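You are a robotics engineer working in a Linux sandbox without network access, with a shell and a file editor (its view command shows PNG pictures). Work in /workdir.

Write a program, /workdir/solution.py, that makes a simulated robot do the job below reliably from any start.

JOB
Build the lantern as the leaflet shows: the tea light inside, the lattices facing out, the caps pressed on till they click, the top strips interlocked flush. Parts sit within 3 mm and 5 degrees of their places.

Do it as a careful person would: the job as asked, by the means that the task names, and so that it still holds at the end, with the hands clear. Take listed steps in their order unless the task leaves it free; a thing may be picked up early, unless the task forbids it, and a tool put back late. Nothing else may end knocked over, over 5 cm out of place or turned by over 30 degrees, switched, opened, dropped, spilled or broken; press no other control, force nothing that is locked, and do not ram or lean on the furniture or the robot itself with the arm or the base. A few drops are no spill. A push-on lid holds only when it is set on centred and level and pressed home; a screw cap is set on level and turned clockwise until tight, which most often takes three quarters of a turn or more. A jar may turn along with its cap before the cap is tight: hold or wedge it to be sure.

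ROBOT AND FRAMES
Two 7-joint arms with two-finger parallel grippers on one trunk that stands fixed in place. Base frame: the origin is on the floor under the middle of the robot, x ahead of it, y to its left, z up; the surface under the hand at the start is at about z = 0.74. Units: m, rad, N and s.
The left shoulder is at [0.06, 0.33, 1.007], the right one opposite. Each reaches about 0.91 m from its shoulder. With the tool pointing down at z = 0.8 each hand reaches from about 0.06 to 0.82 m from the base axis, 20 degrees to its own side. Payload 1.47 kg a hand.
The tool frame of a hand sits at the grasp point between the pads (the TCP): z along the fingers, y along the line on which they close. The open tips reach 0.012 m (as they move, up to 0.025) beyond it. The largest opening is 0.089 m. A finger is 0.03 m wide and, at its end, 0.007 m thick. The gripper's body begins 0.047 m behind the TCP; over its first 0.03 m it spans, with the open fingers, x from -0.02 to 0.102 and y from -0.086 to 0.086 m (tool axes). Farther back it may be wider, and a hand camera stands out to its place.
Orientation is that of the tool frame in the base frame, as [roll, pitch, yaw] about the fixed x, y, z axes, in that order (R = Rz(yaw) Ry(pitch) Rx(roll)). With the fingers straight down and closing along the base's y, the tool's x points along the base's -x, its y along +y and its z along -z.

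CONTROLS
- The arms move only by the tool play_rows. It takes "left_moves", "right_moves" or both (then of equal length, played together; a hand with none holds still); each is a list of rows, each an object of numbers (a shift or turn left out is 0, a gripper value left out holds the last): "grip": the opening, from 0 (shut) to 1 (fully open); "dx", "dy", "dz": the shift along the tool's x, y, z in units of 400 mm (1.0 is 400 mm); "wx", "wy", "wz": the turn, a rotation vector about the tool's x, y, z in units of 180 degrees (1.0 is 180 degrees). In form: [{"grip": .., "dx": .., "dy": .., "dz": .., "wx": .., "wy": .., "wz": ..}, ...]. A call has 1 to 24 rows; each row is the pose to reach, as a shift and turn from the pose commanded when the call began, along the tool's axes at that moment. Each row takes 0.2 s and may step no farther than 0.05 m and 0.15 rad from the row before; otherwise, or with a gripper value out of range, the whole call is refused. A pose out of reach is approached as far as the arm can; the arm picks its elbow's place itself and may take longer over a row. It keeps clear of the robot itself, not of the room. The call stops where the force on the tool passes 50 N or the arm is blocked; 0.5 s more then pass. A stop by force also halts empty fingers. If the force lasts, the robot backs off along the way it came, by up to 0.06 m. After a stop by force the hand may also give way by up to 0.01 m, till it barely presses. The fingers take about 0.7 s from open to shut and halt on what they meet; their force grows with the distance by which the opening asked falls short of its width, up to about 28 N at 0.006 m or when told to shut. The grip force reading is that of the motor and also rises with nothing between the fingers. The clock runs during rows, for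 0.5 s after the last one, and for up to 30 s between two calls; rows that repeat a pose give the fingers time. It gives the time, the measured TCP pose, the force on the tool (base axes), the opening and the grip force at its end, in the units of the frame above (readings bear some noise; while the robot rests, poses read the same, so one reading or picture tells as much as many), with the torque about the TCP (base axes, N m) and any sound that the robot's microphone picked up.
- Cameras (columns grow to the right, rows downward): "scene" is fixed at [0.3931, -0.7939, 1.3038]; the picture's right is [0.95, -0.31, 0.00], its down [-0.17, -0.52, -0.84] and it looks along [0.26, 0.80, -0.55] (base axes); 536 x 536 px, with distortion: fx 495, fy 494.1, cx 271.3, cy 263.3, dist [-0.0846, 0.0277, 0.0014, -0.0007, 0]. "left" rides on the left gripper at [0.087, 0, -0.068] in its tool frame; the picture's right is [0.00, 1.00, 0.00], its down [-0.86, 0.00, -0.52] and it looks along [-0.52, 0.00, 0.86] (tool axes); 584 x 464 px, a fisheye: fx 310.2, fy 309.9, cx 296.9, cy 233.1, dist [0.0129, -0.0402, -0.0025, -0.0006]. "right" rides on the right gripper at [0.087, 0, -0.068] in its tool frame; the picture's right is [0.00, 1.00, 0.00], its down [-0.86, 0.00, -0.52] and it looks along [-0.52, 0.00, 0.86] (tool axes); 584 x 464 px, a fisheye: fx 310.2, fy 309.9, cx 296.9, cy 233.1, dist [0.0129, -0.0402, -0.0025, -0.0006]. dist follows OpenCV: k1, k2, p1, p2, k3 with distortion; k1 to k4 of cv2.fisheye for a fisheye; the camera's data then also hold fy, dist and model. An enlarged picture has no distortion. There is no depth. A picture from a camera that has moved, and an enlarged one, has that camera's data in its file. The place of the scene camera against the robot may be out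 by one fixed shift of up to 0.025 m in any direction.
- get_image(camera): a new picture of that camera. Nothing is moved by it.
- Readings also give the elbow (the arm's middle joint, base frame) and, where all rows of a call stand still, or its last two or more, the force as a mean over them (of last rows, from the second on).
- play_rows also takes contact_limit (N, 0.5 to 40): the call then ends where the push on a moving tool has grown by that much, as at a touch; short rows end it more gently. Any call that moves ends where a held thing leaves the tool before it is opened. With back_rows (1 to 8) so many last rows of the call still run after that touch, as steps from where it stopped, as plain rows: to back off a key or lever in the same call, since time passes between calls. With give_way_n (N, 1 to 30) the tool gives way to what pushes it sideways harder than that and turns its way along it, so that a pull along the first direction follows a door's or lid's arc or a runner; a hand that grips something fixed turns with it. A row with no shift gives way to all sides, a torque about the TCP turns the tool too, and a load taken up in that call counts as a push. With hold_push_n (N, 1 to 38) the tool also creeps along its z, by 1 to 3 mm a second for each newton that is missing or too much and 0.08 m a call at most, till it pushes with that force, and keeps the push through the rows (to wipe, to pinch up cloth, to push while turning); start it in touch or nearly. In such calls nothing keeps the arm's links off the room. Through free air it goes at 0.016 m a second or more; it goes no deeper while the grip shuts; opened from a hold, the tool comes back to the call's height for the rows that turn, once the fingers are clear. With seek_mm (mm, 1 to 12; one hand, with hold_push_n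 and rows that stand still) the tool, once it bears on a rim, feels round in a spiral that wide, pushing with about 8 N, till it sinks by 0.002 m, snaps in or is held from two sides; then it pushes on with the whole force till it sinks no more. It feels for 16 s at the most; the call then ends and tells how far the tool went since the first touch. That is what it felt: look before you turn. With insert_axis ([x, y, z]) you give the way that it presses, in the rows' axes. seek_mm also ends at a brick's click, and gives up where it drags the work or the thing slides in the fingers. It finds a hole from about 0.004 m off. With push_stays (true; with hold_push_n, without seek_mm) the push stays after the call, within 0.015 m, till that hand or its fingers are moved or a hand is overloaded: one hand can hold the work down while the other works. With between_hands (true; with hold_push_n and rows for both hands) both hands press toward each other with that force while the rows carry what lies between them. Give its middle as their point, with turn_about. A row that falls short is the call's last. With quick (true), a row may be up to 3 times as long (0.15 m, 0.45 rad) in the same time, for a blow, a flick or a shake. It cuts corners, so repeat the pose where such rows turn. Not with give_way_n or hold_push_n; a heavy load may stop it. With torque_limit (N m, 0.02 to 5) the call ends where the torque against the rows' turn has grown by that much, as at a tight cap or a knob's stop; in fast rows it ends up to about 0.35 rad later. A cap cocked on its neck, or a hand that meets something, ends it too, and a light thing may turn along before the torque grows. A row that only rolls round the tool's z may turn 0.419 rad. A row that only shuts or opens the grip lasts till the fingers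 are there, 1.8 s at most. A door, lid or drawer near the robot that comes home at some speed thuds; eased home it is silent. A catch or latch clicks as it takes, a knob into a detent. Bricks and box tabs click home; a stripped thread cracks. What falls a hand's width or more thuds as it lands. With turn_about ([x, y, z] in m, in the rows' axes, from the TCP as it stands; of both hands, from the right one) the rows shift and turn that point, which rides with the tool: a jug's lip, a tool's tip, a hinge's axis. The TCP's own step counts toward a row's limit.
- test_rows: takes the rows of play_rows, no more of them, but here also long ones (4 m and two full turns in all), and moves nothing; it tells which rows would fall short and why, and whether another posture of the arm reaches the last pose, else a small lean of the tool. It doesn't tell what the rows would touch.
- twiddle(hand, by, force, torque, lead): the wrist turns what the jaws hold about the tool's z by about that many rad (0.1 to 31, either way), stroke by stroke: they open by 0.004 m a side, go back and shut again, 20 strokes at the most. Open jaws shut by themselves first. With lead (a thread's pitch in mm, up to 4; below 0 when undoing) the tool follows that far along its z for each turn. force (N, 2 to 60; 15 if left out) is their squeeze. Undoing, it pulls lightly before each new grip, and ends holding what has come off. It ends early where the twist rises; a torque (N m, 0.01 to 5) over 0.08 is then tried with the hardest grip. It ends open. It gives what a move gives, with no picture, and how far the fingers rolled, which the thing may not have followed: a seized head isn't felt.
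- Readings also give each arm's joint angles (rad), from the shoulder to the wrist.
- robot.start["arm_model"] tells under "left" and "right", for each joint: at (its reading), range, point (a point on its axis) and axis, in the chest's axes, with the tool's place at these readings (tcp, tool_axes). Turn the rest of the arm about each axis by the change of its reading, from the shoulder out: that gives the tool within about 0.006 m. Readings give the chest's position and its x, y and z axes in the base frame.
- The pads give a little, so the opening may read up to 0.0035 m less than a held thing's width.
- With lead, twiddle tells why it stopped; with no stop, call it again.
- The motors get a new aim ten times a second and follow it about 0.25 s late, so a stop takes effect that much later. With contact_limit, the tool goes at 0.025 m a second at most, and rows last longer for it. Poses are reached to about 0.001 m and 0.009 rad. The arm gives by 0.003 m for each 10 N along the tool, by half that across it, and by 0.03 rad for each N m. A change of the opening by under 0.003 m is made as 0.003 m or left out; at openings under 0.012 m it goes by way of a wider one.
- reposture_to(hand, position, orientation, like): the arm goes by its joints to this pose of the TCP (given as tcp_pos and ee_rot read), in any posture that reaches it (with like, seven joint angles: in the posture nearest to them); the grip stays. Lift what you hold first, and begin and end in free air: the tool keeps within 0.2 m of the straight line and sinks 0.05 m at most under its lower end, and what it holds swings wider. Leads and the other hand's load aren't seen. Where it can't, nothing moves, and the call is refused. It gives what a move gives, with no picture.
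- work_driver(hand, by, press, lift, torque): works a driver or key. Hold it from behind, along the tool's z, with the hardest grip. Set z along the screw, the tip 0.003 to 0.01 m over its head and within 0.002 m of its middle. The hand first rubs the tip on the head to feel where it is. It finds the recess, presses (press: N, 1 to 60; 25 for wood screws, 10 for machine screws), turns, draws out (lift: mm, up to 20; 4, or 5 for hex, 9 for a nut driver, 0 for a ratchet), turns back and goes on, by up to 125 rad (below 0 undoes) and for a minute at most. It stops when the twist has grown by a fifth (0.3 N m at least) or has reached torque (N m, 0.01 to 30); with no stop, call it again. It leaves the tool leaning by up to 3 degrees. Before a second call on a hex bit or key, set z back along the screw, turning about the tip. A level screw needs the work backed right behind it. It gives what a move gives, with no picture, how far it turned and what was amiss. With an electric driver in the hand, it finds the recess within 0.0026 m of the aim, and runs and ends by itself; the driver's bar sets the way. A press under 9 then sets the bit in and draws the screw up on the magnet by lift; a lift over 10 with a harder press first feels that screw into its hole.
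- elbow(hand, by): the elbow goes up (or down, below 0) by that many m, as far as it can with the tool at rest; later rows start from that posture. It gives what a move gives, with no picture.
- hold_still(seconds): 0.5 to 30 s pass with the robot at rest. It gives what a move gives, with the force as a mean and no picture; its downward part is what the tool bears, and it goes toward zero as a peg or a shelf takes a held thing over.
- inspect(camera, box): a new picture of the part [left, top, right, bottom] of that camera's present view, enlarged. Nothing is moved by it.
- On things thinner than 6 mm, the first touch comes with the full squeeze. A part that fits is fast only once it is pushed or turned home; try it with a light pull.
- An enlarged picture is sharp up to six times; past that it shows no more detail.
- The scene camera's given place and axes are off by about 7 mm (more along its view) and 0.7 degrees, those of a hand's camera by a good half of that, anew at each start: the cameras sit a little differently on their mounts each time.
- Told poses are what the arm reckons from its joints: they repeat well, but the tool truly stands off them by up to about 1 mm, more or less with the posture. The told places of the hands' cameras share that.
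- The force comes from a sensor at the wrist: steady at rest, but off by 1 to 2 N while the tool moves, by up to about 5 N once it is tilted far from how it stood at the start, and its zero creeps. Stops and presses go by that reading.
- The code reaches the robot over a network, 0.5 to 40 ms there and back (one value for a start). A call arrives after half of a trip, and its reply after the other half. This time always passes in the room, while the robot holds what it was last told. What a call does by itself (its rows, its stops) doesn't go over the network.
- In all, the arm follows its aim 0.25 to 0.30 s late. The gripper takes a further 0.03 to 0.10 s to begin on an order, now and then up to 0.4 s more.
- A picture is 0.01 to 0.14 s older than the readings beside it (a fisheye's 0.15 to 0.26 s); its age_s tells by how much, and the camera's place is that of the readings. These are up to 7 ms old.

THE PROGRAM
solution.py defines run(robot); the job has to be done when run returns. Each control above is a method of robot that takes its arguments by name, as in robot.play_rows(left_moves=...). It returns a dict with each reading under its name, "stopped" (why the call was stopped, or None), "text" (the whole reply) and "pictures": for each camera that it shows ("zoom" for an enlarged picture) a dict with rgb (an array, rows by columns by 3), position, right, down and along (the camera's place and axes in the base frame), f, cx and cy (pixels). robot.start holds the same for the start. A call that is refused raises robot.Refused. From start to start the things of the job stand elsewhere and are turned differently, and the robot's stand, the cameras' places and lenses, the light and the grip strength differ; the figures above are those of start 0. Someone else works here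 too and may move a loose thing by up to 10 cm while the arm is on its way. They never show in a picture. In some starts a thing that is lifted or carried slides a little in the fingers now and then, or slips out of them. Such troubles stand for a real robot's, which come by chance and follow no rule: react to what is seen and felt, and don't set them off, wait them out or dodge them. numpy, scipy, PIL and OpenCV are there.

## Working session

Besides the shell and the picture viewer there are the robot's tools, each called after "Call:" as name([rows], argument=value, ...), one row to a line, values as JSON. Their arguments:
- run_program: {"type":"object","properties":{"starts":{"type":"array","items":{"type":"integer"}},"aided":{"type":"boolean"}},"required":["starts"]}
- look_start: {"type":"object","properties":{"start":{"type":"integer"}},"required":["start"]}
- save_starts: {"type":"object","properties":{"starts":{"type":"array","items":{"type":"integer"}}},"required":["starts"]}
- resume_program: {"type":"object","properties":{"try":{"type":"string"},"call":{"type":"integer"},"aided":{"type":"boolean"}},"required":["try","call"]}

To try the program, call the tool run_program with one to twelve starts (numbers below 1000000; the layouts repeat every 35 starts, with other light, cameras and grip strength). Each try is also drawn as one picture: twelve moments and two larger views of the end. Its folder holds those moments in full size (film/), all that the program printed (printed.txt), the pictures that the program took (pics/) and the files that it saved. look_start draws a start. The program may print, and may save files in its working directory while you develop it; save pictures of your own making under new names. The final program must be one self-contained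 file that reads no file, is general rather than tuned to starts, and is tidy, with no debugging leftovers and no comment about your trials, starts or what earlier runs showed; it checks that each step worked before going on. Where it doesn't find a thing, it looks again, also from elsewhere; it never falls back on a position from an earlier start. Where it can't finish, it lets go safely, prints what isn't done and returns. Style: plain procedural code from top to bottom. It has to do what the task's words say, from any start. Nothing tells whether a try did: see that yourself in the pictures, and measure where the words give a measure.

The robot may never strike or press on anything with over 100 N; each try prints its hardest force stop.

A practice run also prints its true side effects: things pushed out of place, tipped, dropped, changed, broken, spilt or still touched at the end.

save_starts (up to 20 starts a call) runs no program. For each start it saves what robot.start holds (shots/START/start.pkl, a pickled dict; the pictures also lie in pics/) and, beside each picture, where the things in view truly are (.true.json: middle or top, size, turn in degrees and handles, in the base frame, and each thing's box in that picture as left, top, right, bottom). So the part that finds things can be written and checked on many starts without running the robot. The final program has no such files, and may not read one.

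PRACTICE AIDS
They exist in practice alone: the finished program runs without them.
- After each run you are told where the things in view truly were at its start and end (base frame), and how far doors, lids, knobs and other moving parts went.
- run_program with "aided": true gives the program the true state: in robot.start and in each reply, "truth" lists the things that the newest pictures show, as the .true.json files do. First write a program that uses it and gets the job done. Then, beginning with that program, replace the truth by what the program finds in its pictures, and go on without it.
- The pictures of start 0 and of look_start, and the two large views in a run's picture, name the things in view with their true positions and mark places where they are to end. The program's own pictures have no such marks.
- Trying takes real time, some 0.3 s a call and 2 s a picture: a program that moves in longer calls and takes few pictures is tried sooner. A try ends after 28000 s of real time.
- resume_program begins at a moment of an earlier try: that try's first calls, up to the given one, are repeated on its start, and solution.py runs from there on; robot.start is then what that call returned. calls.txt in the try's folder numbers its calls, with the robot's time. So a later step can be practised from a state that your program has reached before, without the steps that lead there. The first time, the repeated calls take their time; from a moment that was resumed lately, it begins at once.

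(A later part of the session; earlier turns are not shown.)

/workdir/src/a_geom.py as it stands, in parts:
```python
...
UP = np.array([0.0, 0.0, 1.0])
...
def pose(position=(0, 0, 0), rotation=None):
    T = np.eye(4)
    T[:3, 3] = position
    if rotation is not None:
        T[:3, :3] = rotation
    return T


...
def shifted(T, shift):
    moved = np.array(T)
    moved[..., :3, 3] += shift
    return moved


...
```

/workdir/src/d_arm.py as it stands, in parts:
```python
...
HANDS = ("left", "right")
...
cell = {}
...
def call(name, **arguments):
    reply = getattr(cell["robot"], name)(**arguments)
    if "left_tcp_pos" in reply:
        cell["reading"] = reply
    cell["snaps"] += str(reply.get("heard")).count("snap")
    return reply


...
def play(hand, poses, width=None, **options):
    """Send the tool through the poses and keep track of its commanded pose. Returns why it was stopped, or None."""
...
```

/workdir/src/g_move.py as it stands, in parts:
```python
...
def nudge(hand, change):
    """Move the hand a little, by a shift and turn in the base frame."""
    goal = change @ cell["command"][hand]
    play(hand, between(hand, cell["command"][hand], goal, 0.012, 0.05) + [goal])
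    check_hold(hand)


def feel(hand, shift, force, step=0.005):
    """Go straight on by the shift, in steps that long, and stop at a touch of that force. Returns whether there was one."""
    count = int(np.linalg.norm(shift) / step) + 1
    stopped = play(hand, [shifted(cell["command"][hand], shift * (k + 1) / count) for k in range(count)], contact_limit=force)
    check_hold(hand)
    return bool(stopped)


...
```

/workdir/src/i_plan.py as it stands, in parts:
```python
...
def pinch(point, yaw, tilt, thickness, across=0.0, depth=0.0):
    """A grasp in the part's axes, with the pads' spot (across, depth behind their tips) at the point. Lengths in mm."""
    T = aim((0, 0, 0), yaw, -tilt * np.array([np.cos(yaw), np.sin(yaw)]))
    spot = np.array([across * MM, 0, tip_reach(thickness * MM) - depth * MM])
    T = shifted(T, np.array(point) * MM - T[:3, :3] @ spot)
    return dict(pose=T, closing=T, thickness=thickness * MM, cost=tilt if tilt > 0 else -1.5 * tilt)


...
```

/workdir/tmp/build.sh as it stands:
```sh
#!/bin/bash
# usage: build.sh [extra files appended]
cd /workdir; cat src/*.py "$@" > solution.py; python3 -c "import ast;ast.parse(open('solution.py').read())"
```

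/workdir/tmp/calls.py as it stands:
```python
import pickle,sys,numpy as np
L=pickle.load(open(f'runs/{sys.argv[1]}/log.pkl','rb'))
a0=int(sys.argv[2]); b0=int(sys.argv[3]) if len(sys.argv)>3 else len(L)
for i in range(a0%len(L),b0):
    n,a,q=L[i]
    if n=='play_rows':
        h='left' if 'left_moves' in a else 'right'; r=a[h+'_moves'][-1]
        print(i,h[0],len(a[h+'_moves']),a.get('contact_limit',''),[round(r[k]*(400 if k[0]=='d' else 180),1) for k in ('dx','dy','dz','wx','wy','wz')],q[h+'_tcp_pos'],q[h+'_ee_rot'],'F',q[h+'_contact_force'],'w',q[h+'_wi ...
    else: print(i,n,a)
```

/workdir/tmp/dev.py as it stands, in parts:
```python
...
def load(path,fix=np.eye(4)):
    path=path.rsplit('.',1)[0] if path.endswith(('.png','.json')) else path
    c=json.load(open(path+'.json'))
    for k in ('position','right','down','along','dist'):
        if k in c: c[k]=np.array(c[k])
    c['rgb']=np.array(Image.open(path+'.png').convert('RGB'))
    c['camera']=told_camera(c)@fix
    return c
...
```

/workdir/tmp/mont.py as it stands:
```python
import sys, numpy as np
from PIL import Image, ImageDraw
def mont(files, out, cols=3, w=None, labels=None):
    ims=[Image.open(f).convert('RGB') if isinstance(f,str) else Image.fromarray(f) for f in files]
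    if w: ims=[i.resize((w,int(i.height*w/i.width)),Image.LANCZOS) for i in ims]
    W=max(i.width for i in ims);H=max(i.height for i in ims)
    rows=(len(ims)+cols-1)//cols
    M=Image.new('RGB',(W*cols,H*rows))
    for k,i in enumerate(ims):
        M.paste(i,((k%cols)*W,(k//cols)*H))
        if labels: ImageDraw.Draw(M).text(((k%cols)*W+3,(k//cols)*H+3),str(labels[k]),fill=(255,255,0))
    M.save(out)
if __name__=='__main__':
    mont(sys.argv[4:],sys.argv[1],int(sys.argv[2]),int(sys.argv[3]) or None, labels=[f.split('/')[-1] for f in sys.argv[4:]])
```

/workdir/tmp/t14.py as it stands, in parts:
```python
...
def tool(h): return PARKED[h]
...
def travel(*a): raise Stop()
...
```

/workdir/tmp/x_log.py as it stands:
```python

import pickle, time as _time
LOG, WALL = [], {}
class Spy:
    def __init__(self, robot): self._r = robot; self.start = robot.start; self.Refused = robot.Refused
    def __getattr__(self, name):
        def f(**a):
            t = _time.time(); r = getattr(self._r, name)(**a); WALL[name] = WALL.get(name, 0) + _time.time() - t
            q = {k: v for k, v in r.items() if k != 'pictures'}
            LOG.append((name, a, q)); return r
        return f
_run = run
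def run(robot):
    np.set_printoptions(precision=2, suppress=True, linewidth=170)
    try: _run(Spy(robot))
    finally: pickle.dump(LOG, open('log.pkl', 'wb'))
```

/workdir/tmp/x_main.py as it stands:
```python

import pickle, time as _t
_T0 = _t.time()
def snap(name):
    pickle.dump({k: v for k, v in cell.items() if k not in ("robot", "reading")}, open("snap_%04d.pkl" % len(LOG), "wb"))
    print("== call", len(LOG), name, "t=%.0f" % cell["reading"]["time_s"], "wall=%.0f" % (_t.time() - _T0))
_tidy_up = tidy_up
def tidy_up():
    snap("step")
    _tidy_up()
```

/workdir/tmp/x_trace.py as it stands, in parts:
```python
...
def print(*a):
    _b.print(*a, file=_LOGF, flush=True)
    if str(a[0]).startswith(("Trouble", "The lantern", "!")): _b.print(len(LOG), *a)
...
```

Call:
run_program(starts=[71,76,79,80,82,88,89,92,93,97,99,100])

```text
start 71: the program ran to its end; ended at 811 s after 469 calls; force stops 0; side effects: none; picture: runs/020_start71/film.png
truly, at the start (base frame, m): lantern base middle [0.699, 0.162, 0.751], turned 37.0 degrees; battery tea light middle [0.476, 0.234, 0.76], turned -155.0 degrees; grooved post middle [0.52, 0.03, 0.826], turned -180.0 degrees; lattice panel middle [0.53, 0.38, 0.806], turned -90.0 degrees; notched strip middle [0.869, -0.062, 0.748], turned -37.0 degrees; grooved post middle [0.585, 0.03, 0.826], turned 90.0 degrees; lattice panel middle [0.59, 0.38, 0.806], turned -90.0 degrees; notched strip middle [0.519, -0.196, 0.748], turned 42.0 degrees; grooved post middle [0.65, 0.03, 0.826], turned 90.0 degrees; lattice panel middle [0.65, 0.38, 0.806], turned -90.0 degrees; notched strip middle [0.639, -0.072, 0.748], turned -76.0 degrees; grooved post middle [0.715, 0.03, 0.826], turned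 -180.0 degrees; lattice panel middle [0.71, 0.38, 0.806], turned -90.0 degrees; notched strip middle [0.595, -0.088, 0.748], turned -95.0 degrees; lantern top frame middle [0.589, 0.589, 0.747], turned -76.0 degrees; cherry cap middle [0.521, -0.055, 0.749], turned -156.0 degrees
truly, at the end (base frame, m): lantern base middle [0.528, 0.181, 0.751], turned 26.0 degrees; battery tea light middle [0.528, 0.181, 0.776], turned 172.0 degrees; grooved post middle [0.455, 0.207, 0.83], turned -64.0 degrees; lattice panel middle [0.578, 0.205, 0.824], turned 116.0 degrees; notched strip middle [0.538, 0.162, 0.901], turned 26.0 degrees; grooved post middle [0.553, 0.255, 0.83], turned -154.0 degrees; lattice panel middle [0.504, 0.231, 0.824], turned -154.0 degrees; notched strip middle [0.519, 0.2, 0.901], turned 26.0 degrees; grooved post middle [0.503, 0.107, 0.83], turned 26.0 degrees; lattice panel middle [0.479, 0.157, 0.824], turned -64.0 degrees; notched strip middle [0.548, 0.191, 0.901], turned -64.0 degrees; grooved post middle [0.602, 0.156, 0.83], turned 116.0 degrees; lattice panel middle [0.553, 0.132, 0.824], turned 26.0 degrees; notched strip middle [0.51, 0.172, 0.901], turned -64.0 degrees; lantern top frame middle [0.529, 0.181, 0.894], turned -154.0 degrees; cherry cap middle [0.553, 0.255, 0.911], turned -159.0 degrees
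448 Trouble: the upper strip does not go into its place
467 The lantern is built.

start 76: the program ran to its end; ended at 968 s after 519 calls; force stops 0; side effects: none; picture: runs/020_start76/film.png
truly, at the start (base frame, m): lantern base middle [0.679, 0.144, 0.751], turned -81.0 degrees; battery tea light middle [0.504, -0.125, 0.76], turned 76.0 degrees; grooved post middle [0.57, -0.02, 0.826], turned -180.0 degrees; lattice panel middle [0.58, 0.33, 0.806], turned -90.0 degrees; notched strip middle [0.606, -0.173, 0.748], turned 112.0 degrees; grooved post middle [0.635, -0.02, 0.826], turned 90.0 degrees; lattice panel middle [0.64, 0.33, 0.806], turned -90.0 degrees; notched strip middle [0.541, 0.174, 0.748], turned 66.0 degrees; grooved post middle [0.7, -0.02, 0.826], turned 90.0 degrees; lattice panel middle [0.7, 0.33, 0.806], turned -90.0 degrees; notched strip middle [0.679, -0.135, 0.748], turned -83.0 degrees; grooved post middle [0.765, -0.02, 0.826], turned -180.0 degrees; lattice panel middle [0.76, 0.33, 0.806], turned -90.0 degrees; notched strip middle [0.834, -0.075, 0.748], turned -77.0 degrees; lantern top frame middle [0.761, 0.523, 0.747], turned -32.0 degrees; cherry cap middle [0.545, -0.188, 0.749], turned 175.0 degrees
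truly, at the end (base frame, m): lantern base middle [0.562, 0.103, 0.751], turned -70.0 degrees; battery tea light middle [0.563, 0.103, 0.776], turned 67.0 degrees; grooved post middle [0.595, 0.174, 0.83], turned -160.0 degrees; lattice panel middle [0.614, 0.122, 0.824], turned 110.0 degrees; notched strip middle [0.543, 0.096, 0.901], turned -70.0 degrees; grooved post middle [0.633, 0.07, 0.83], turned 110.0 degrees; lattice panel middle [0.582, 0.051, 0.824], turned 21.0 degrees; notched strip middle [0.582, 0.11, 0.901], turned -70.0 degrees; grooved post middle [0.53, 0.032, 0.83], turned 20.0 degrees; lattice panel middle [0.544, 0.155, 0.824], turned -160.0 degrees; notched strip middle [0.57, 0.083, 0.901], turned 20.0 degrees; grooved post middle [0.492, 0.135, 0.83], turned -70.0 degrees; lattice panel middle [0.511, 0.084, 0.824], turned -70.0 degrees; notched strip middle [0.829, -0.076, 0.744], turned -77.0 degrees; lantern top frame middle [0.563, 0.103, 0.894], turned -70.0 degrees; cherry cap middle [0.595, 0.174, 0.911], turned -75.0 degrees
256 Trouble: the cap is not where it was
430 Trouble: the upper strip is not in the fingers
467 Trouble: the upper strip is not where it was
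518 Trouble: no upper strip was found
518 Trouble: no upper strip was found
518 Trouble: no upper strip was found
518 Trouble: no upper strip was found
518 Trouble: no upper strip was found
518 The lantern is not finished: gave up on fit next

start 79: the program ran to its end; ended at 810 s after 454 calls; force stops 0; side effects: none; picture: runs/020_start79/film.png
truly, at the start (base frame, m): lantern base middle [0.666, 0.038, 0.751], turned -91.0 degrees; battery tea light middle [0.46, 0.117, 0.76], turned 64.0 degrees; grooved post middle [0.52, -0.12, 0.826], turned -180.0 degrees; lattice panel middle [0.53, 0.23, 0.806], turned -90.0 degrees; notched strip middle [0.502, -0.016, 0.748], turned -46.0 degrees; grooved post middle [0.585, -0.12, 0.826], turned 90.0 degrees; lattice panel middle [0.59, 0.23, 0.806], turned -90.0 degrees; notched strip middle [0.798, -0.362, 0.748], turned -126.0 degrees; grooved post middle [0.65, -0.12, 0.826], turned 90.0 degrees; lattice panel middle [0.65, 0.23, 0.806], turned -90.0 degrees; notched strip middle [0.568, -0.267, 0.748], turned -60.0 degrees; grooved post middle [0.715, -0.12, 0.826], turned -180.0 degrees; lattice panel middle [0.71, 0.23, 0.806], turned -90.0 degrees; notched strip middle [0.649, -0.223, 0.748], turned -87.0 degrees; lantern top frame middle [0.658, 0.415, 0.747], turned 125.0 degrees; cherry cap middle [0.532, -0.421, 0.749], turned 72.0 degrees
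truly, at the end (base frame, m): lantern base middle [0.514, 0.012, 0.751], turned -84.0 degrees; battery tea light middle [0.513, 0.013, 0.776], turned 40.0 degrees; grooved post middle [0.464, -0.048, 0.83], turned 6.0 degrees; lattice panel middle [0.568, 0.017, 0.824], turned 96.0 degrees; notched strip middle [0.493, 0.01, 0.901], turned -84.0 degrees; grooved post middle [0.563, 0.072, 0.83], turned -175.0 degrees; lattice panel middle [0.519, -0.043, 0.824], turned 6.0 degrees; notched strip middle [0.535, 0.014, 0.901], turned -84.0 degrees; grooved post middle [0.574, -0.037, 0.83], turned 96.0 degrees; lattice panel middle [0.459, 0.007, 0.824], turned -84.0 degrees; notched strip middle [0.517, -0.009, 0.901], turned 6.0 degrees; grooved post middle [0.454, 0.061, 0.83], turned -84.0 degrees; lattice panel middle [0.509, 0.067, 0.824], turned -175.0 degrees; notched strip middle [0.512, 0.033, 0.901], turned 6.0 degrees; lantern top frame middle [0.514, 0.012, 0.894], turned 6.0 degrees; cherry cap middle [0.563, 0.072, 0.911], turned 140.0 degrees
234 Trouble: the frame is not in the fingers
453 The lantern is built.

start 80: the program ran to its end; ended at 930 s after 548 calls; force stops 0; side effects: none; picture: runs/020_start80/film.png
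truly, at the start (base frame, m): lantern base middle [0.69, 0.095, 0.751], turned 158.0 degrees; battery tea light middle [0.461, -0.021, 0.76], turned -134.0 degrees; grooved post middle [0.52, -0.07, 0.826], turned -180.0 degrees; lattice panel middle [0.53, 0.28, 0.806], turned -90.0 degrees; notched strip middle [0.852, -0.11, 0.748], turned 57.0 degrees; grooved post middle [0.585, -0.07, 0.826], turned 90.0 degrees; lattice panel middle [0.59, 0.28, 0.806], turned -90.0 degrees; notched strip middle [0.446, -0.286, 0.748], turned -61.0 degrees; grooved post middle [0.65, -0.07, 0.826], turned 90.0 degrees; lattice panel middle [0.65, 0.28, 0.806], turned -90.0 degrees; notched strip middle [0.591, -0.169, 0.748], turned -87.0 degrees; grooved post middle [0.715, -0.07, 0.826], turned -180.0 degrees; lattice panel middle [0.71, 0.28, 0.806], turned -90.0 degrees; notched strip middle [0.723, -0.177, 0.748], turned -79.0 degrees; lantern top frame middle [0.577, 0.478, 0.747], turned 154.0 degrees; cherry cap middle [0.747, -0.286, 0.749], turned -131.0 degrees
truly, at the end (base frame, m): lantern base middle [0.552, 0.075, 0.751], turned 160.0 degrees; battery tea light middle [0.552, 0.075, 0.776], turned 176.0 degrees; grooved post middle [0.623, 0.108, 0.83], turned 160.0 degrees; lattice panel middle [0.604, 0.057, 0.824], turned 70.0 degrees; notched strip middle [0.56, 0.095, 0.901], turned -20.0 degrees; grooved post middle [0.481, 0.043, 0.83], turned -20.0 degrees; lattice panel middle [0.571, 0.127, 0.824], turned 160.0 degrees; notched strip middle [0.545, 0.056, 0.901], turned -20.0 degrees; grooved post middle [0.585, 0.005, 0.83], turned 70.0 degrees; lattice panel middle [0.533, 0.024, 0.824], turned -20.0 degrees; notched strip middle [0.572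, 0.069, 0.901], turned -110.0 degrees; grooved post middle [0.52, 0.146, 0.83], turned -110.0 degrees; lattice panel middle [0.501, 0.095, 0.824], turned -110.0 degrees; notched strip middle [0.533, 0.083, 0.901], turned 70.0 degrees; lantern top frame middle [0.553, 0.076, 0.894], turned 70.0 degrees; cherry cap middle [0.481, 0.043, 0.911], turned 178.0 degrees
431 Trouble: the upper strip does not go into its place
506 Trouble: the upper strip does not go into its place
547 The lantern is built.

start 82: the program ran to its end; ended at 676 s after 330 calls; force stops 0; side effects: none; picture: runs/020_start82/film.png
truly, at the start (base frame, m): lantern base middle [0.585, 0.19, 0.751], turned -90.0 degrees; battery tea light middle [0.708, 0.234, 0.76], turned 47.0 degrees; grooved post middle [0.47, 0.03, 0.826], turned -180.0 degrees; lattice panel middle [0.48, 0.38, 0.806], turned -90.0 degrees; notched strip middle [0.749, -0.003, 0.748], turned 24.0 degrees; grooved post middle [0.535, 0.03, 0.826], turned 90.0 degrees; lattice panel middle [0.54, 0.38, 0.806], turned -90.0 degrees; notched strip middle [0.431, 0.111, 0.748], turned -20.0 degrees; grooved post middle [0.6, 0.03, 0.826], turned 90.0 degrees; lattice panel middle [0.6, 0.38, 0.806], turned -90.0 degrees; notched strip middle [0.694, -0.124, 0.748], turned -97.0 degrees; grooved post middle [0.665, 0.03, 0.826], turned -180.0 degrees; lattice panel middle [0.66, 0.38, 0.806], turned -90.0 degrees; notched strip middle [0.622, -0.073, 0.748], turned -71.0 degrees; lantern top frame middle [0.553, 0.591, 0.747], turned 56.0 degrees; cherry cap middle [0.408, -0.011, 0.749], turned 142.0 degrees
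truly, at the end (base frame, m): lantern base middle [0.486, 0.153, 0.751], turned -87.0 degrees; battery tea light middle [0.486, 0.153, 0.776], turned 23.0 degrees; grooved post middle [0.428, 0.206, 0.83], turned -87.0 degrees; lattice panel middle [0.475, 0.38, 0.806], turned -90.0 degrees; notched strip middle [0.749, -0.003, 0.748], turned 24.0 degrees; grooved post middle [0.538, 0.211, 0.83], turned -177.0 degrees; lattice panel middle [0.54, 0.409, 0.802], turned -112.0 degrees; notched strip middle [0.46, -0.11, 0.748], turned -45.0 degrees; grooved post middle [0.433, 0.096, 0.83], turned 3.0 degrees; lattice panel middle [0.488, 0.099, 0.824], turned 3.0 degrees; notched strip middle [0.694, -0.124, 0.748], turned -97.0 degrees; grooved post middle [0.543, 0.101, 0.83], turned 92.0 degrees; lattice panel middle [0.431, 0.151, 0.824], turned -88.0 degrees; notched strip middle [0.622, -0.073, 0.748], turned -71.0 degrees; lantern top frame middle [0.553, 0.591, 0.747], turned 56.0 degrees; cherry cap middle [0.408, -0.011, 0.749], turned 142.0 degrees
189 Trouble: the panel is not in the fingers
223 Trouble: the panel is not to be found
258 Trouble: the panel is not to be found
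292 Trouble: the panel is not to be found
328 Trouble: the panel is not to be found
328 The lantern is not finished: gave up on fit next

start 88: the program ran to its end; ended at 936 s after 522 calls; force stops 0; side effects: none; picture: runs/020_start88/film.png
truly, at the start (base frame, m): lantern base middle [0.72, 0.215, 0.751], turned 97.0 degrees; battery tea light middle [0.449, -0.186, 0.76], turned 134.0 degrees; grooved post middle [0.52, 0.03, 0.826], turned 180.0 degrees; lattice panel middle [0.53, 0.38, 0.806], turned -90.0 degrees; notched strip middle [0.506, 0.196, 0.748], turned 78.0 degrees; grooved post middle [0.585, 0.03, 0.826], turned 90.0 degrees; lattice panel middle [0.59, 0.38, 0.806], turned -90.0 degrees; notched strip middle [0.465, -0.079, 0.748], turned 25.0 degrees; grooved post middle [0.65, 0.03, 0.826], turned 90.0 degrees; lattice panel middle [0.65, 0.38, 0.806], turned -90.0 degrees; notched strip middle [0.569, -0.142, 0.748], turned -87.0 degrees; grooved post middle [0.715, 0.03, 0.826], turned 180.0 degrees; lattice panel middle [0.71, 0.38, 0.806], turned -90.0 degrees; notched strip middle [0.666, -0.118, 0.748], turned -108.0 degrees; lantern top frame middle [0.539, 0.561, 0.747], turned -104.0 degrees; cherry cap middle [0.59, -0.283, 0.749], turned -106.0 degrees
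truly, at the end (base frame, m): lantern base middle [0.511, 0.154, 0.751], turned 85.0 degrees; battery tea light middle [0.512, 0.153, 0.776], turned 98.0 degrees; grooved post middle [0.462, 0.214, 0.83], turned -95.0 degrees; lattice panel middle [0.567, 0.148, 0.824], turned 85.0 degrees; notched strip middle [0.509, 0.133, 0.901], turned -6.0 degrees; grooved post middle [0.571, 0.203, 0.83], turned 175.0 degrees; lattice panel middle [0.517, 0.209, 0.824], turned 175.0 degrees; notched strip middle [0.514, 0.174, 0.901], turned -6.0 degrees; grooved post middle [0.451, 0.104, 0.83], turned -7.0 degrees; lattice panel middle [0.456, 0.159, 0.824], turned -95.0 degrees; notched strip middle [0.533, 0.151, 0.901], turned -96.0 degrees; grooved post middle [0.561, 0.094, 0.83], turned 84.0 degrees; lattice panel middle [0.507, 0.099, 0.824], turned -6.0 degrees; notched strip middle [0.491, 0.156, 0.901], turned -96.0 degrees; lantern top frame middle [0.512, 0.154, 0.894], turned 174.0 degrees; cherry cap middle [0.451, 0.104, 0.911], turned -141.0 degrees
61 Trouble: the lantern is not where it was
499 Trouble: the upper strip does not go into its place
520 The lantern is built.

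start 89: the program ran to its end; ended at 683 s after 393 calls; force stops 0; side effects: none; picture: runs/020_start89/film.png
truly, at the start (base frame, m): lantern base middle [0.563, 0.086, 0.751], turned -81.0 degrees; battery tea light middle [0.735, 0.239, 0.76], turned -144.0 degrees; grooved post middle [0.47, -0.07, 0.826], turned -180.0 degrees; lattice panel middle [0.48, 0.28, 0.806], turned -90.0 degrees; notched strip middle [0.464, -0.303, 0.748], turned 19.0 degrees; grooved post middle [0.535, -0.07, 0.826], turned 90.0 degrees; lattice panel middle [0.54, 0.28, 0.806], turned -90.0 degrees; notched strip middle [0.696, 0.066, 0.748], turned 121.0 degrees; grooved post middle [0.6, -0.07, 0.826], turned 90.0 degrees; lattice panel middle [0.6, 0.28, 0.806], turned -90.0 degrees; notched strip middle [0.558, -0.206, 0.748], turned -92.0 degrees; grooved post middle [0.665, -0.07, 0.826], turned -180.0 degrees; lattice panel middle [0.66, 0.28, 0.806], turned -90.0 degrees; notched strip middle [0.739, -0.14, 0.748], turned -83.0 degrees; lantern top frame middle [0.473, 0.46, 0.747], turned 146.0 degrees; cherry cap middle [0.84, -0.241, 0.749], turned 121.0 degrees
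truly, at the end (base frame, m): lantern base middle [0.551, 0.078, 0.751], turned -80.0 degrees; battery tea light middle [0.551, 0.078, 0.776], turned -164.0 degrees; grooved post middle [0.596, 0.142, 0.83], turned -170.0 degrees; lattice panel middle [0.606, 0.088, 0.824], turned 100.0 degrees; notched strip middle [0.555, 0.058, 0.901], turned 10.0 degrees; grooved post middle [0.615, 0.034, 0.83], turned 100.0 degrees; lattice panel middle [0.562, 0.024, 0.824], turned 10.0 degrees; notched strip middle [0.548, 0.099, 0.901], turned -170.0 degrees; grooved post middle [0.507, 0.014, 0.83], turned 10.0 degrees; lattice panel middle [0.542, 0.132, 0.824], turned -170.0 degrees; notched strip middle [0.572, 0.082, 0.901], turned -80.0 degrees; grooved post middle [0.487, 0.123, 0.83], turned -80.0 degrees; lattice panel middle [0.497, 0.068, 0.824], turned -80.0 degrees; notched strip middle [0.53, 0.075, 0.901], turned 100.0 degrees; lantern top frame middle [0.551, 0.078, 0.894], turned -170.0 degrees; cherry cap middle [0.487, 0.123, 0.911], turned -139.0 degrees
392 The lantern is built.

start 92: the program ran to its end; ended at 779 s after 379 calls; force stops 0; side effects: none; picture: runs/020_start92/film.png
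truly, at the start (base frame, m): lantern base middle [0.699, 0.078, 0.751], turned -79.0 degrees; battery tea light middle [0.463, 0.26, 0.76], turned 122.0 degrees; grooved post middle [0.52, -0.07, 0.826], turned -180.0 degrees; lattice panel middle [0.53, 0.28, 0.806], turned -90.0 degrees; notched strip middle [0.534, 0.17, 0.748], turned 2.0 degrees; grooved post middle [0.585, -0.07, 0.826], turned 90.0 degrees; lattice panel middle [0.59, 0.28, 0.806], turned -90.0 degrees; notched strip middle [0.483, -0.004, 0.748], turned -1.0 degrees; grooved post middle [0.65, -0.07, 0.826], turned 90.0 degrees; lattice panel middle [0.65, 0.28, 0.806], turned -90.0 degrees; notched strip middle [0.569, -0.23, 0.748], turned -90.0 degrees; grooved post middle [0.715, -0.07, 0.826], turned -180.0 degrees; lattice panel middle [0.71, 0.28, 0.806], turned -90.0 degrees; notched strip middle [0.657, -0.234, 0.748], turned -89.0 degrees; lantern top frame middle [0.703, 0.457, 0.747], turned 49.0 degrees; cherry cap middle [0.584, 0.051, 0.749], turned -162.0 degrees
truly, at the end (base frame, m): lantern base middle [0.559, 0.064, 0.751], turned -70.0 degrees; battery tea light middle [0.56, 0.064, 0.776], turned 172.0 degrees; grooved post middle [0.592, 0.135, 0.83], turned -158.0 degrees; lattice panel middle [0.525, 0.28, 0.806], turned -90.0 degrees; notched strip middle [0.481, -0.19, 0.748], turned -90.0 degrees; grooved post middle [0.63, 0.031, 0.83], turned 112.0 degrees; lattice panel middle [0.578, 0.012, 0.824], turned 20.0 degrees; notched strip middle [0.441, -0.149, 0.748], turned -90.0 degrees; grooved post middle [0.527, -0.007, 0.83], turned 20.0 degrees; lattice panel middle [0.54, 0.115, 0.824], turned -160.0 degrees; notched strip middle [0.569, -0.23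, 0.748], turned -90.0 degrees; grooved post middle [0.488, 0.096, 0.83], turned -70.0 degrees; lattice panel middle [0.508, 0.045, 0.824], turned -70.0 degrees; notched strip middle [0.657, -0.234, 0.748], turned -89.0 degrees; lantern top frame middle [0.703, 0.457, 0.747], turned 49.0 degrees; cherry cap middle [0.441, -0.05, 0.749], turned 168.0 degrees
239 Trouble: the panel did not come up as it should
274 Trouble: the panel is not to be found
308 Trouble: the panel is not to be found
343 Trouble: the panel is not to be found
377 Trouble: the panel is not to be found
377 The lantern is not finished: gave up on fit next

start 93: the program ran to its end; ended at 503 s after 260 calls; force stops 0; side effects: none; picture: runs/020_start93/film.png
truly, at the start (base frame, m): lantern base middle [0.759, 0.208, 0.751], turned 103.0 degrees; battery tea light middle [0.483, 0.218, 0.76], turned 150.0 degrees; grooved post middle [0.57, 0.08, 0.826], turned -180.0 degrees; lattice panel middle [0.58, 0.43, 0.806], turned -90.0 degrees; notched strip middle [0.6, -0.22, 0.748], turned -171.0 degrees; grooved post middle [0.635, 0.08, 0.826], turned 90.0 degrees; lattice panel middle [0.64, 0.43, 0.806], turned -90.0 degrees; notched strip middle [0.561, 0.292, 0.748], turned 151.0 degrees; grooved post middle [0.7, 0.08, 0.826], turned 90.0 degrees; lattice panel middle [0.7, 0.43, 0.806], turned -90.0 degrees; notched strip middle [0.662, -0.044, 0.748], turned -61.0 degrees; grooved post middle [0.765, 0.08, 0.826], turned -180.0 degrees; lattice panel middle [0.76, 0.43, 0.806], turned -90.0 degrees; notched strip middle [0.736, -0.064, 0.748], turned -99.0 degrees; lantern top frame middle [0.726, 0.606, 0.747], turned 5.0 degrees; cherry cap middle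 [0.573, 0.213, 0.749], turned -176.0 degrees
truly, at the end (base frame, m): lantern base middle [0.62, 0.254, 0.751], turned 99.0 degrees; battery tea light middle [0.62, 0.255, 0.776], turned 128.0 degrees; grooved post middle [0.557, 0.3, 0.83], turned -81.0 degrees; lattice panel middle [0.628, 0.2, 0.824], turned 9.0 degrees; notched strip middle [0.6, -0.22, 0.748], turned -171.0 degrees; grooved post middle [0.666, 0.317, 0.83], turned -171.0 degrees; lattice panel middle [0.675, 0.263, 0.824], turned 98.0 degrees; notched strip middle [0.479, -0.071, 0.748], turned 90.0 degrees; grooved post middle [0.574, 0.192, 0.83], turned 9.0 degrees; lattice panel middle [0.565, 0.246, 0.824], turned -82.0 degrees; notched strip middle [0.662, -0.044, 0.748], turned -61.0 degrees; grooved post middle [0.683, 0.208, 0.83], turned 98.0 degrees; lattice panel middle [0.611, 0.309, 0.824], turned -171.0 degrees; notched strip middle [0.736, -0.064, 0.748], turned -99.0 degrees; lantern top frame middle [0.62, 0.255, 0.894], turned -81.0 degrees; cherry cap middle [0.521, -0.071, 0.749], turned 154.0 degrees
258 Trouble: no way to move the cap
258 Trouble: no way to move the cap
258 Trouble: no way to move the cap
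258 Trouble: no way to move the cap
258 Trouble: no way to move the cap
258 The lantern is not finished: gave up on fit next

start 97: the program ran to its end; ended at 700 s after 397 calls; force stops 0; side effects: none; picture: runs/020_start97/film.png
truly, at the start (base frame, m): lantern base middle [0.479, 0.221, 0.751], turned -177.0 degrees; battery tea light middle [0.665, 0.249, 0.76], turned 154.0 degrees; grooved post middle [0.47, 0.03, 0.826], turned -180.0 degrees; lattice panel middle [0.48, 0.38, 0.806], turned -90.0 degrees; notched strip middle [0.494, 0.095, 0.748], turned -179.0 degrees; grooved post middle [0.535, 0.03, 0.826], turned 90.0 degrees; lattice panel middle [0.54, 0.38, 0.806], turned -90.0 degrees; notched strip middle [0.776, -0.199, 0.748], turned -29.0 degrees; grooved post middle [0.6, 0.03, 0.826], turned 90.0 degrees; lattice panel middle [0.6, 0.38, 0.806], turned -90.0 degrees; notched strip middle [0.603, -0.066, 0.748], turned -97.0 degrees; grooved post middle [0.665, 0.03, 0.826], turned -180.0 degrees; lattice panel middle [0.66, 0.38, 0.806], turned -90.0 degrees; notched strip middle [0.526, -0.064, 0.748], turned -56.0 degrees; lantern top frame middle [0.623, 0.563, 0.747], turned 70.0 degrees; cherry cap middle [0.798, -0.29, 0.749], turned 121.0 degrees
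truly, at the end (base frame, m): lantern base middle [0.463, 0.17, 0.751], turned -177.0 degrees; battery tea light middle [0.464, 0.171, 0.776], turned 127.0 degrees; grooved post middle [0.405, 0.223, 0.83], turned -87.0 degrees; lattice panel middle [0.518, 0.173, 0.824], turned 93.0 degrees; notched strip middle [0.485, 0.171, 0.901], turned 93.0 degrees; grooved post middle [0.515, 0.228, 0.83], turned -176.0 degrees; lattice panel middle [0.461, 0.225, 0.824], turned -177.0 degrees; notched strip middle [0.443, 0.169, 0.901], turned 93.0 degrees; grooved post middle [0.411, 0.112, 0.83], turned 3.0 degrees; lattice panel middle [0.467, 0.115, 0.824], turned 3.0 degrees; notched strip middle [0.465, 0.149, 0.901], turned 3.0 degrees; grooved post middle [0.521, 0.118, 0.83], turned 93.0 degrees; lattice panel middle [0.408, 0.167, 0.824], turned -87.0 degrees; notched strip middle [0.462, 0.191, 0.901], turned 3.0 degrees; lantern top frame middle [0.464, 0.17, 0.894], turned 3.0 degrees; cherry cap middle [0.411, 0.112, 0.911], turned -114.0 degrees
396 The lantern is built.

start 99: the program ran to its end; ended at 699 s after 403 calls; force stops 0; side effects: none; picture: runs/020_start99/film.png
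truly, at the start (base frame, m): lantern base middle [0.644, 0.083, 0.751], turned 158.0 degrees; battery tea light middle [0.377, -0.094, 0.76], turned -170.0 degrees; grooved post middle [0.47, -0.07, 0.826], turned -180.0 degrees; lattice panel middle [0.48, 0.28, 0.806], turned -90.0 degrees; notched strip middle [0.516, -0.291, 0.748], turned -84.0 degrees; grooved post middle [0.535, -0.07, 0.826], turned 90.0 degrees; lattice panel middle [0.54, 0.28, 0.806], turned -90.0 degrees; notched strip middle [0.789, -0.194, 0.748], turned 115.0 degrees; grooved post middle [0.6, -0.07, 0.826], turned 90.0 degrees; lattice panel middle [0.6, 0.28, 0.806], turned -90.0 degrees; notched strip middle [0.57, -0.183, 0.748], turned -83.0 degrees; grooved post middle [0.665, -0.07, 0.826], turned -180.0 degrees; lattice panel middle [0.66, 0.28, 0.806], turned -90.0 degrees; notched strip middle [0.643, -0.184, 0.748], turned -67.0 degrees; lantern top frame middle [0.573, 0.478, 0.747], turned -91.0 degrees; cherry cap middle [0.408, -0.409, 0.749], turned -58.0 degrees
truly, at the end (base frame, m): lantern base middle [0.554, 0.073, 0.751], turned 157.0 degrees; battery tea light middle [0.554, 0.072, 0.776], turned 137.0 degrees; grooved post middle [0.525, 0.145, 0.83], turned -113.0 degrees; lattice panel middle [0.604, 0.052, 0.824], turned 67.0 degrees; notched strip middle [0.562, 0.092, 0.901], turned -23.0 degrees; grooved post middle [0.626, 0.102, 0.83], turned 156.0 degrees; lattice panel middle [0.576, 0.124, 0.824], turned 157.0 degrees; notched strip middle [0.546, 0.054, 0.901], turned 157.0 degrees; grooved post middle [0.583, 0.0, 0.83], turned 67.0 degrees; lattice panel middle [0.533, 0.022, 0.824], turned -23.0 degrees; notched strip middle [0.573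, 0.065, 0.901], turned 67.0 degrees; grooved post middle [0.482, 0.044, 0.83], turned -23.0 degrees; lattice panel middle [0.503, 0.095, 0.824], turned -113.0 degrees; notched strip middle [0.535, 0.081, 0.901], turned 67.0 degrees; lantern top frame middle [0.554, 0.073, 0.894], turned 157.0 degrees; cherry cap middle [0.583, 0.0, 0.911], turned -21.0 degrees
402 The lantern is built.

start 100: the program ran to its end; ended at 726 s after 402 calls; force stops 0; side effects: none; picture: runs/020_start100/film.png
truly, at the start (base frame, m): lantern base middle [0.675, 0.038, 0.751], turned -24.0 degrees; battery tea light middle [0.487, 0.087, 0.76], turned -47.0 degrees; grooved post middle [0.52, -0.12, 0.826], turned -180.0 degrees; lattice panel middle [0.53, 0.23, 0.806], turned -90.0 degrees; notched strip middle [0.428, -0.09, 0.748], turned 66.0 degrees; grooved post middle [0.585, -0.12, 0.826], turned 90.0 degrees; lattice panel middle [0.59, 0.23, 0.806], turned -90.0 degrees; notched strip middle [0.498, -0.314, 0.748], turned -176.0 degrees; grooved post middle [0.65, -0.12, 0.826], turned 90.0 degrees; lattice panel middle [0.65, 0.23, 0.806], turned -90.0 degrees; notched strip middle [0.617, -0.218, 0.748], turned -89.0 degrees; grooved post middle [0.715, -0.12, 0.826], turned -180.0 degrees; lattice panel middle [0.71, 0.23, 0.806], turned -90.0 degrees; notched strip middle [0.807, -0.227, 0.748], turned -57.0 degrees; lantern top frame middle [0.535, 0.405, 0.747], turned -90.0 degrees; cherry cap middle [0.808, -0.318, 0.749], turned -152.0 degrees
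truly, at the end (base frame, m): lantern base middle [0.545, 0.044, 0.751], turned -22.0 degrees; battery tea light middle [0.545, 0.045, 0.776], turned -99.0 degrees; grooved post middle [0.617, 0.075, 0.83], turned 158.0 degrees; lattice panel middle [0.597, 0.024, 0.824], turned 68.0 degrees; notched strip middle [0.554, 0.064, 0.901], turned 159.0 degrees; grooved post middle [0.474, 0.013, 0.83], turned -21.0 degrees; lattice panel middle [0.566, 0.095, 0.824], turned 158.0 degrees; notched strip middle [0.538, 0.025, 0.901], turned 159.0 degrees; grooved post middle [0.577, -0.027, 0.83], turned 69.0 degrees; lattice panel middle [0.526, -0.007, 0.824], turned -21.0 degrees; notched strip middle [0.565, 0.037, 0.901], turned -111.0 degrees; grooved post middle [0.514, 0.116, 0.83], turned -111.0 degrees; lattice panel middle [0.494, 0.065, 0.824], turned -111.0 degrees; notched strip middle [0.527, 0.053, 0.901], turned 68.0 degrees; lantern top frame middle [0.546, 0.045, 0.894], turned 159.0 degrees; cherry cap middle [0.474, 0.013, 0.911], turned -172.0 degrees
401 The lantern is built.
```

```bash
cd /workdir && python3 tmp/stats.py 020 | cut -c1-260; for r in 82 92 79; do echo "--- $r"; grep -m1 "Trouble" -B6 -A3 runs/020_start$r/trace.txt | cut -c1-130; done; python3 tmp/calls.py 020_start82 181 190 | cut -c1-250;  python3 tmp/calls.py 020_start92 231 239 | cut -c1-200; python3 tmp/calls.py 020_start79 228 235 | cut -c1-250
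```

```text
light 12 last down pct [0.9 0.9 1.2 1.6 2.2] seat max [0.57 0.57 2.22 0.37 0.36 0.  ]
post 48 last down pct [-2.  -1.1 -0.7 -0.1  0.5] seat max [0.8  1.06 1.98 0.64 0.5  0.38]
panel 45 last down pct [-0.8  0.   0.6  1.5  6.7] seat max [0.32 0.57 0.62 0.21 0.23 0.46]
frame 10 last down pct [-0.3 -0.2  0.5  1.7  1.8] seat max [0.6  0.95 0.5  0.21 0.15 0.31]
cap 36 last down pct [1.5 2.  2.7 3.4 4.3] seat max [0.87 0.84 4.16 0.45 0.28 0.  ]
lower strip 18 last down pct [-1.4 -0.8 -0.2  0.4  1.2] seat max [0.75 0.38 1.01 0.27 0.5  0.25]
upper strip 17 last down pct [-1.2 -0.6  0.   0.8  1.1] seat max [0.63 0.44 1.04 0.88 0.61 0.3 ]
post ('tart100', '94', [10.6, -0.7])
post ('start71', '72', [10.4, -0.7])
post ('start76', '94', [10.0, -1.4])
post ('start76', '114', [10.8, -0.5])
post ('start80', '72', [10.3, -0.7])
post ('start80', '105', [11.3, 11.3, -0.4])
post ('start82', '106', [10.3, -0.7])
post ('start82', '124', [10.6, -0.7])
post ('start89', '98', [10.7, -0.6])
post ('start92', '101', [9.6, 9.4, -2.0])
post ('start93', '110', [11.0, 10.6, -1.3])
post ('start99', '63', [10.2, 10.3, -0.9])
post ('start99', '90', [10.6, 10.7, -0.9])
post ('start99', '127', [10.5, -0.7])
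upper strip ('tart100', '364', [5.4, 5.1, -0.7])
upper strip ('start71', '371', [5.7, -0.2])
upper strip ('start76', '467', [5.9, -1.2])
upper strip ('start79', '418', [6.1, 0.9])
upper strip ('start80', '527', [4.6, 4.4, 4.3, 6.1, -0.2])
upper strip ('start88', '499', [6.1, 6.0, -0.6])
upper strip ('start99', '382', [4.1, 0.2])
lower strip ('start71', '329', [2.6, -1.4])
light ('start76', '58', [2.9, 2.9, 1.6])
cap ('start76', '256', [6.8, 1.5])
panel ('start79', '142', [15.3, 6.7])
panel ('start80', '150', [6.6, 6.2])
panel ('start89', '153', [21.5, 0.4])
slides [('020_start100', '60', 'cap', [0.18, -0.12, 3.87]), ('020_start71', '52', 'cap', [-0.0, 0.49, 4.11]), ('020_start71', '59', 'cap', [0.59, -0.03, 4.16]), ('020_start79', '26', 'panel', [4.0, 1.2, 9.94]), ('020_start79', '36', 'panel', [4.05, 0.03, 8.39]
low [('020_start76', '53', 'cap', '0.09'), ('020_start76', '87', 'upper_strip', '0.54'), ('020_start88', '3', 'lantern', '0.56'), ('020_start92', '41', 'panel', '0.70')]
--- 82
    #33 panel m=1.00 [-0.    0.07  0.04 -0.09 -0.    0.04]
  seat 1.0 [-0.    0.07  0.04 -0.09 -0.    0.04]
== call 182 step t=356 wall=490
panel left -0.0 2
    #34 panel m=0.91 [ 0.07  2.07 -0.54 -0.03 -0.06 -0.19]
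  width 0.0061 [-2.0, 0.2, 0.0] 20.4 [-0.22  1.53 -0.83  6.59 -2.    1.43]
Trouble: the panel is not in the fingers
== call 189 step t=369 wall=501
again panel [0.54 0.38 0.92] False
Trouble: the panel is not to be found
--- 92
    #40 panel m=0.94 [0.12 0.05 0.24 0.08 0.08 0.06]
  seat 0.94 [0.12 0.05 0.24 0.08 0.08 0.06]
== call 231 step t=460 wall=592
panel left -0.0 1
    #41 panel m=0.70 [-1.86 -4.32 -0.07  0.45  0.05 -4.6 ]
  width 0.0072 [3.5, -1.1, 0.7] 28.2 [ -0.46   2.47  -0.15 -12.56   2.17 -27.54]
Trouble: the panel did not come up as it should
== call 239 step t=474 wall=602
  unwind right [-1.011, -0.312, 0.182, 1.911, 0.054, 1.539, -0.138]
  now [-0.033, -0.389, -0.583, 1.911, -0.211, 1.562, 0.126] 515.0
--- 79
    #44 panel m=0.99 [-0.17  0.27  0.07  0.21 -0.08 -0.  ]
  seat 0.99 [-0.17  0.27  0.07  0.21 -0.08 -0.  ]
== call 226 step t=432 wall=594
frame left -0.0 0
    #45 frame m=0.99 [-1.86 -0.75 -0.47  0.05  0.15 -0.02]
  width 0.0281 [0.4, -0.8, 0.6] 27.7 [ 0.71  0.7  -0.15  5.6   1.98 -8.19]
Trouble: the frame is not in the fingers
== call 234 step t=446 wall=604
again frame [0.66 0.41 0.89] [0.67 0.4  0.74]
frame left -0.0 0
181 inspect {'camera': 'left', 'box': [111, 81, 460, 431]}
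182 l 21  [63.9, -279.1, 19.1, -0.0, -0.1, -87.1] [0.5369, 0.3801, 0.8941] [-3.14, 0.002, 1.572] F [-0.2, -0.2, -0.4] w 0.0201  
183 inspect {'camera': 'left', 'box': [152, 98, 428, 374]}
184 l 2  [-0.3, 4.2, 9.9, -0.1, 0.1, 0.3] [0.5417, 0.3793, 0.885] [-3.14, 0.002, 1.57] F [-0.2, 0.1, -0.3] w 0.0201  
185 l 7 5 [-0.0, -0.0, 30.0, 0.0, 0.0, 0.0] [0.5421, 0.3796, 0.8548] [-3.14, 0.002, 1.572] F [-0.1, 0.1, -0.5] w 0.0201  
186 l 1  [0.0, 0.0, 0.0, 0.0, 0.0, 0.0] [0.5416, 0.3797, 0.8548] [-3.135, 0.002, 1.566] F [-2.0, 0.2, 0.0] w 0.0061  
187 l 5 10 [0.0, 0.0, -22.0, 0.0, 0.0, 0.0] [0.5417, 0.3802, 0.8764] [-3.14, -0.004, 1.566] F [-0.3, 0.0, -0.9] w 0.0061  
188 l 21  [-173.3, -59.0, -156.4, -0.0, -0.1, 87.0] [0.5411, 0.3782, 1.0274] [3.138, 0.0, 1.557] F [-0.4, 0.2, -0.1] w 0.0  ['stopped in row 6 (left hand): the held thing left the tool; the commanded pose is now the measured one']
189 l 9  [218.9, -213.8, -93.4, 0.2, -0.1, 49.1] [0.3301, 0.6002, 1.12] [3.137, -0.004, 0.698] F [-0.2, -0.2, -0.5] w 0.0  
231 l 19  [48.2, -268.1, 18.0, 0.0, 0.0, -69.9] [0.5299, 0.2799, 0.8929] [-3.138, 0.002, 1.57] F [0.3, 0.1, 0.2] w 0.0201  
232 inspect {'camera': 'left', 'box': [166, 101, 445, 380]}
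233 l 3  [1.4, -4.5, 9.9, -0.2, 0.1, 4.6] [0.526, 0.2813, 0.8831] [3.14, -0.002, 1.492] F [0.1, 0.0, 0.2] w 0.0201  
234 l 7 5 [-0.0, -0.1, 30.0, 0.0, 0.0, 0.0] [0.5262, 0.2812, 0.853] [-3.142, -0.002, 1.494] F [0.2, 0.3, 0.4] w 0.0201  
235 l 1  [0.0, 0.0, 0.0, 0.0, 0.0, 0.0] [0.5281, 0.2812, 0.8534] [3.129, -0.002, 1.518] F [3.5, -1.1, 0.7] w 0.0072  
236 l 5 10 [0.0, 0.0, -22.0, 0.0, 0.0, 0.0] [0.5276, 0.2824, 0.8577] [3.119, -0.004, 1.546] F [0.7, 0.3, 3.9] w 0.0063  ["stopped in row 3 (left hand): the force on the tool changed by as much as was 
237 l 1  [0.0, 0.0, 0.0, 0.0, 0.0, 0.0] [0.5267, 0.2817, 0.8551] [3.12, -0.003, 1.524] F [0.3, -0.1, 0.4] w 0.0201  
238 l 5  [-0.1, -0.8, -40.0, 0.0, 0.0, 0.0] [0.5248, 0.2819, 0.8955] [3.12, -0.003, 1.524] F [0.2, -0.1, 0.3] w 0.0201  
228 inspect {'camera': 'left', 'box': [37, 55, 359, 378]}
229 l 2  [-1.4, 1.2, 9.5, 0.1, 0.2, -0.3] [0.6897, 0.3685, 0.7986] [-3.136, -0.002, 0.623] F [0.3, -0.5, -0.1] w 0.0421  
230 l 6 5 [-0.1, 0.0, 30.0, 0.0, 0.0, 0.0] [0.6903, 0.3684, 0.7682] [-3.136, -0.002, 0.623] F [0.7, -0.5, 0.0] w 0.0421  
231 l 1  [0.0, 0.0, 0.0, 0.0, 0.0, 0.0] [0.6902, 0.3684, 0.7683] [-3.136, -0.002, 0.623] F [0.4, -0.8, 0.6] w 0.0281  
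232 l 3 10 [0.0, -0.0, -10.0, 0.0, 0.0, 0.0] [0.6902, 0.3683, 0.7788] [-3.138, -0.002, 0.623] F [0.3, -0.7, -1.1] w 0.0281  
233 l 24  [-400.0, 158.8, -181.1, -0.2, -0.0, 119.8] [0.6896, 0.3675, 0.9152] [-3.138, -0.002, 0.623] F [0.3, -0.7, -0.1] w 0.0  ['stopped in row 4 (left hand): the held thing left the tool; the commanded pose is now the measured one']
234 l 13  [-156.0, -399.4, -203.7, -0.2, -0.1, -4.4] [0.3295, 0.6002, 1.1205] [-3.14, -0.005, 0.698] F [0.7, -0.7, -0.1] w 0.0  
```

```bash
cd /workdir && ls runs/020_start82/pics | tail -70 | head -24 | tr '\n' ' '; python3 tmp/mont.py /tmp/m.jpg 3 440 runs/020_start92/ov_041.jpg $(ls runs/020_start82/pics/*left.png | tail -8 | sed -n '1p;2p;4p;8p') $(ls runs/020_start82/film/* | tail -1)
```

```text
291_left.json 291_left.png 293_left.json 293_left.png 295_left.json 295_left.png 298_right.json 298_right.png 300_right.json 300_right.png 302_right.json 302_right.png 305_right.json 305_right.png 307_right.json 307_right.png 309_right.json 309_right.png 311_right.json 311_right.png 313_right.json 313_right.png 316_left.json 316_left.png 
```

View /tmp/m.jpg

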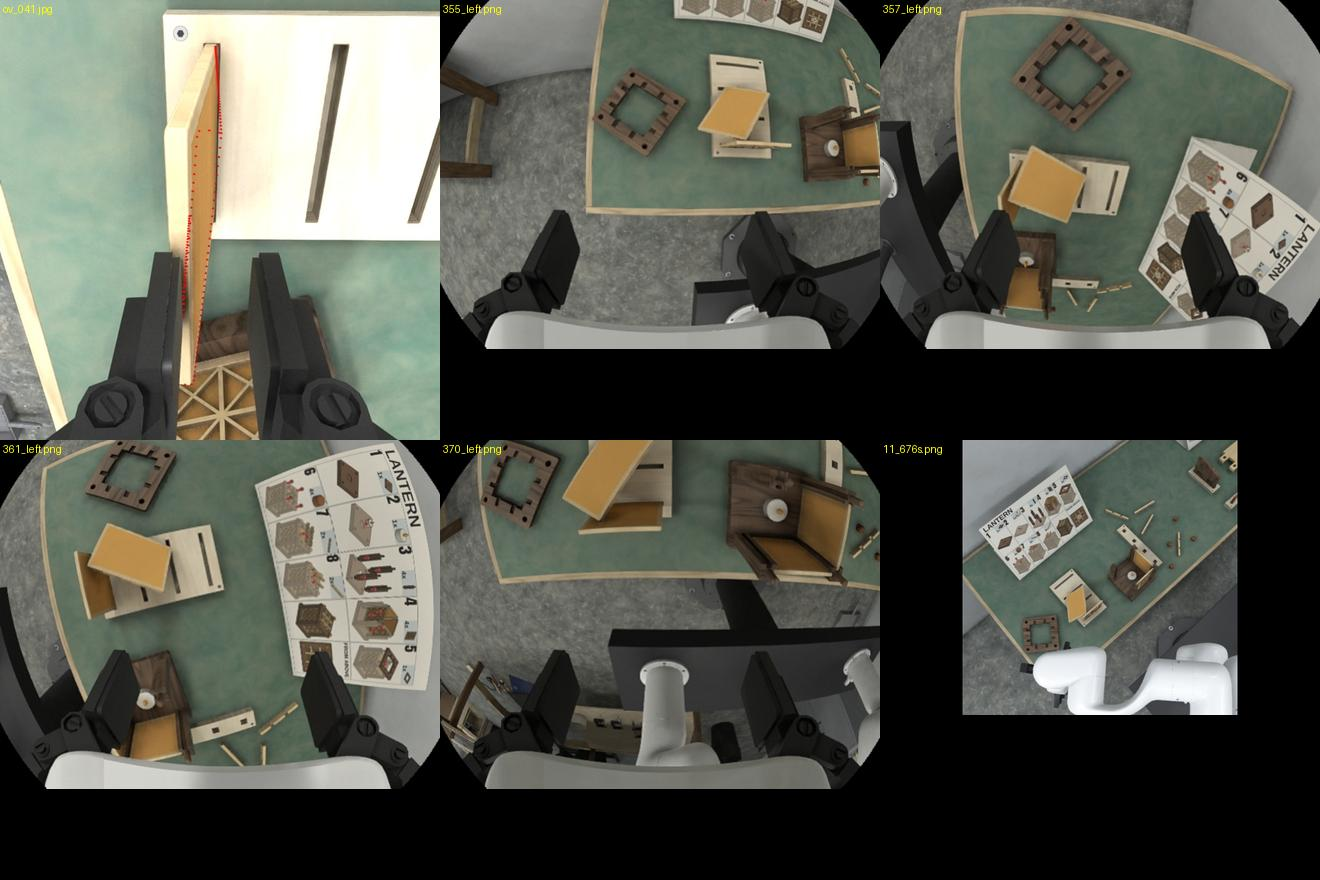

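```bash
cd /workdir && cat > tmp/x_resume.py <<'E'

def restore(robot, run, k=-1):
    import glob
    f = sorted(glob.glob("/workdir/runs/%s/snap_*.pkl" % run))[k] if k < 0 else "/workdir/runs/%s/snap_%04d.pkl" % (run, k)
    cell.update(pickle.load(open(f, "rb")))
    cell.update(robot=robot, reading=robot.start)
    r = call("hold_still", seconds=0.5)
    for h in HANDS: cell["command"][h] = tool(h)
def say(*a): print("!", *a)
def F(h): return np.array(cell["reading"][h + "_contact_force"])
E
cat > tmp/e1.py <<'E'
def run(robot):
    restore(robot, "019_start79")
    h = "left"; z = cell["table"]
    say(z, [ (p["kind"], p["pose"][:3,3]) for p in cell["parts"] if p["kind"] in ("frame","panel")])
    T = pinch((0,0,0), np.pi, 0, 0)["pose"]
    travel(h, shifted(T, (0.43, 0.36, z + 0.03)), 0)
    call("hold_still", seconds=0.5); f0 = F(h)
    feel(h, -UP*0.04, 3, 0.002); say("touch", tool(h)[2,3] - T[2,3] - z, F(h) - f0)
    for d in [(0,0,-.006)] + [(0,0.004,0)]*5 + [(0.004,0,0)]*5:
        G = shifted(cell["command"][h], d); play(h, [G, G, G]); say(F(h) - f0, (tool(h)-G)[:3,3]*1000)
    r = call("play_rows", left_moves=[dict(dy=0.002*k/0.4) for k in range(1,12)], hold_push_n=8); say(r["text"][-200:], F(h)-f0)
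    cell["command"][h] = tool(h)
    nudge(h, pose(UP*0.05))
    r = call("get_image", camera="left"); say(r.get("truth"))
E
bash tmp/build.sh tmp/x_main.py tmp/x_resume.py tmp/e1.py tmp/x_trace.py tmp/x_log.py; tail -3 runs/019_start79/calls.txt
```

```text
281 540.0 s get_image
282 544.7 s play_rows
283 544.7 s get_image
```

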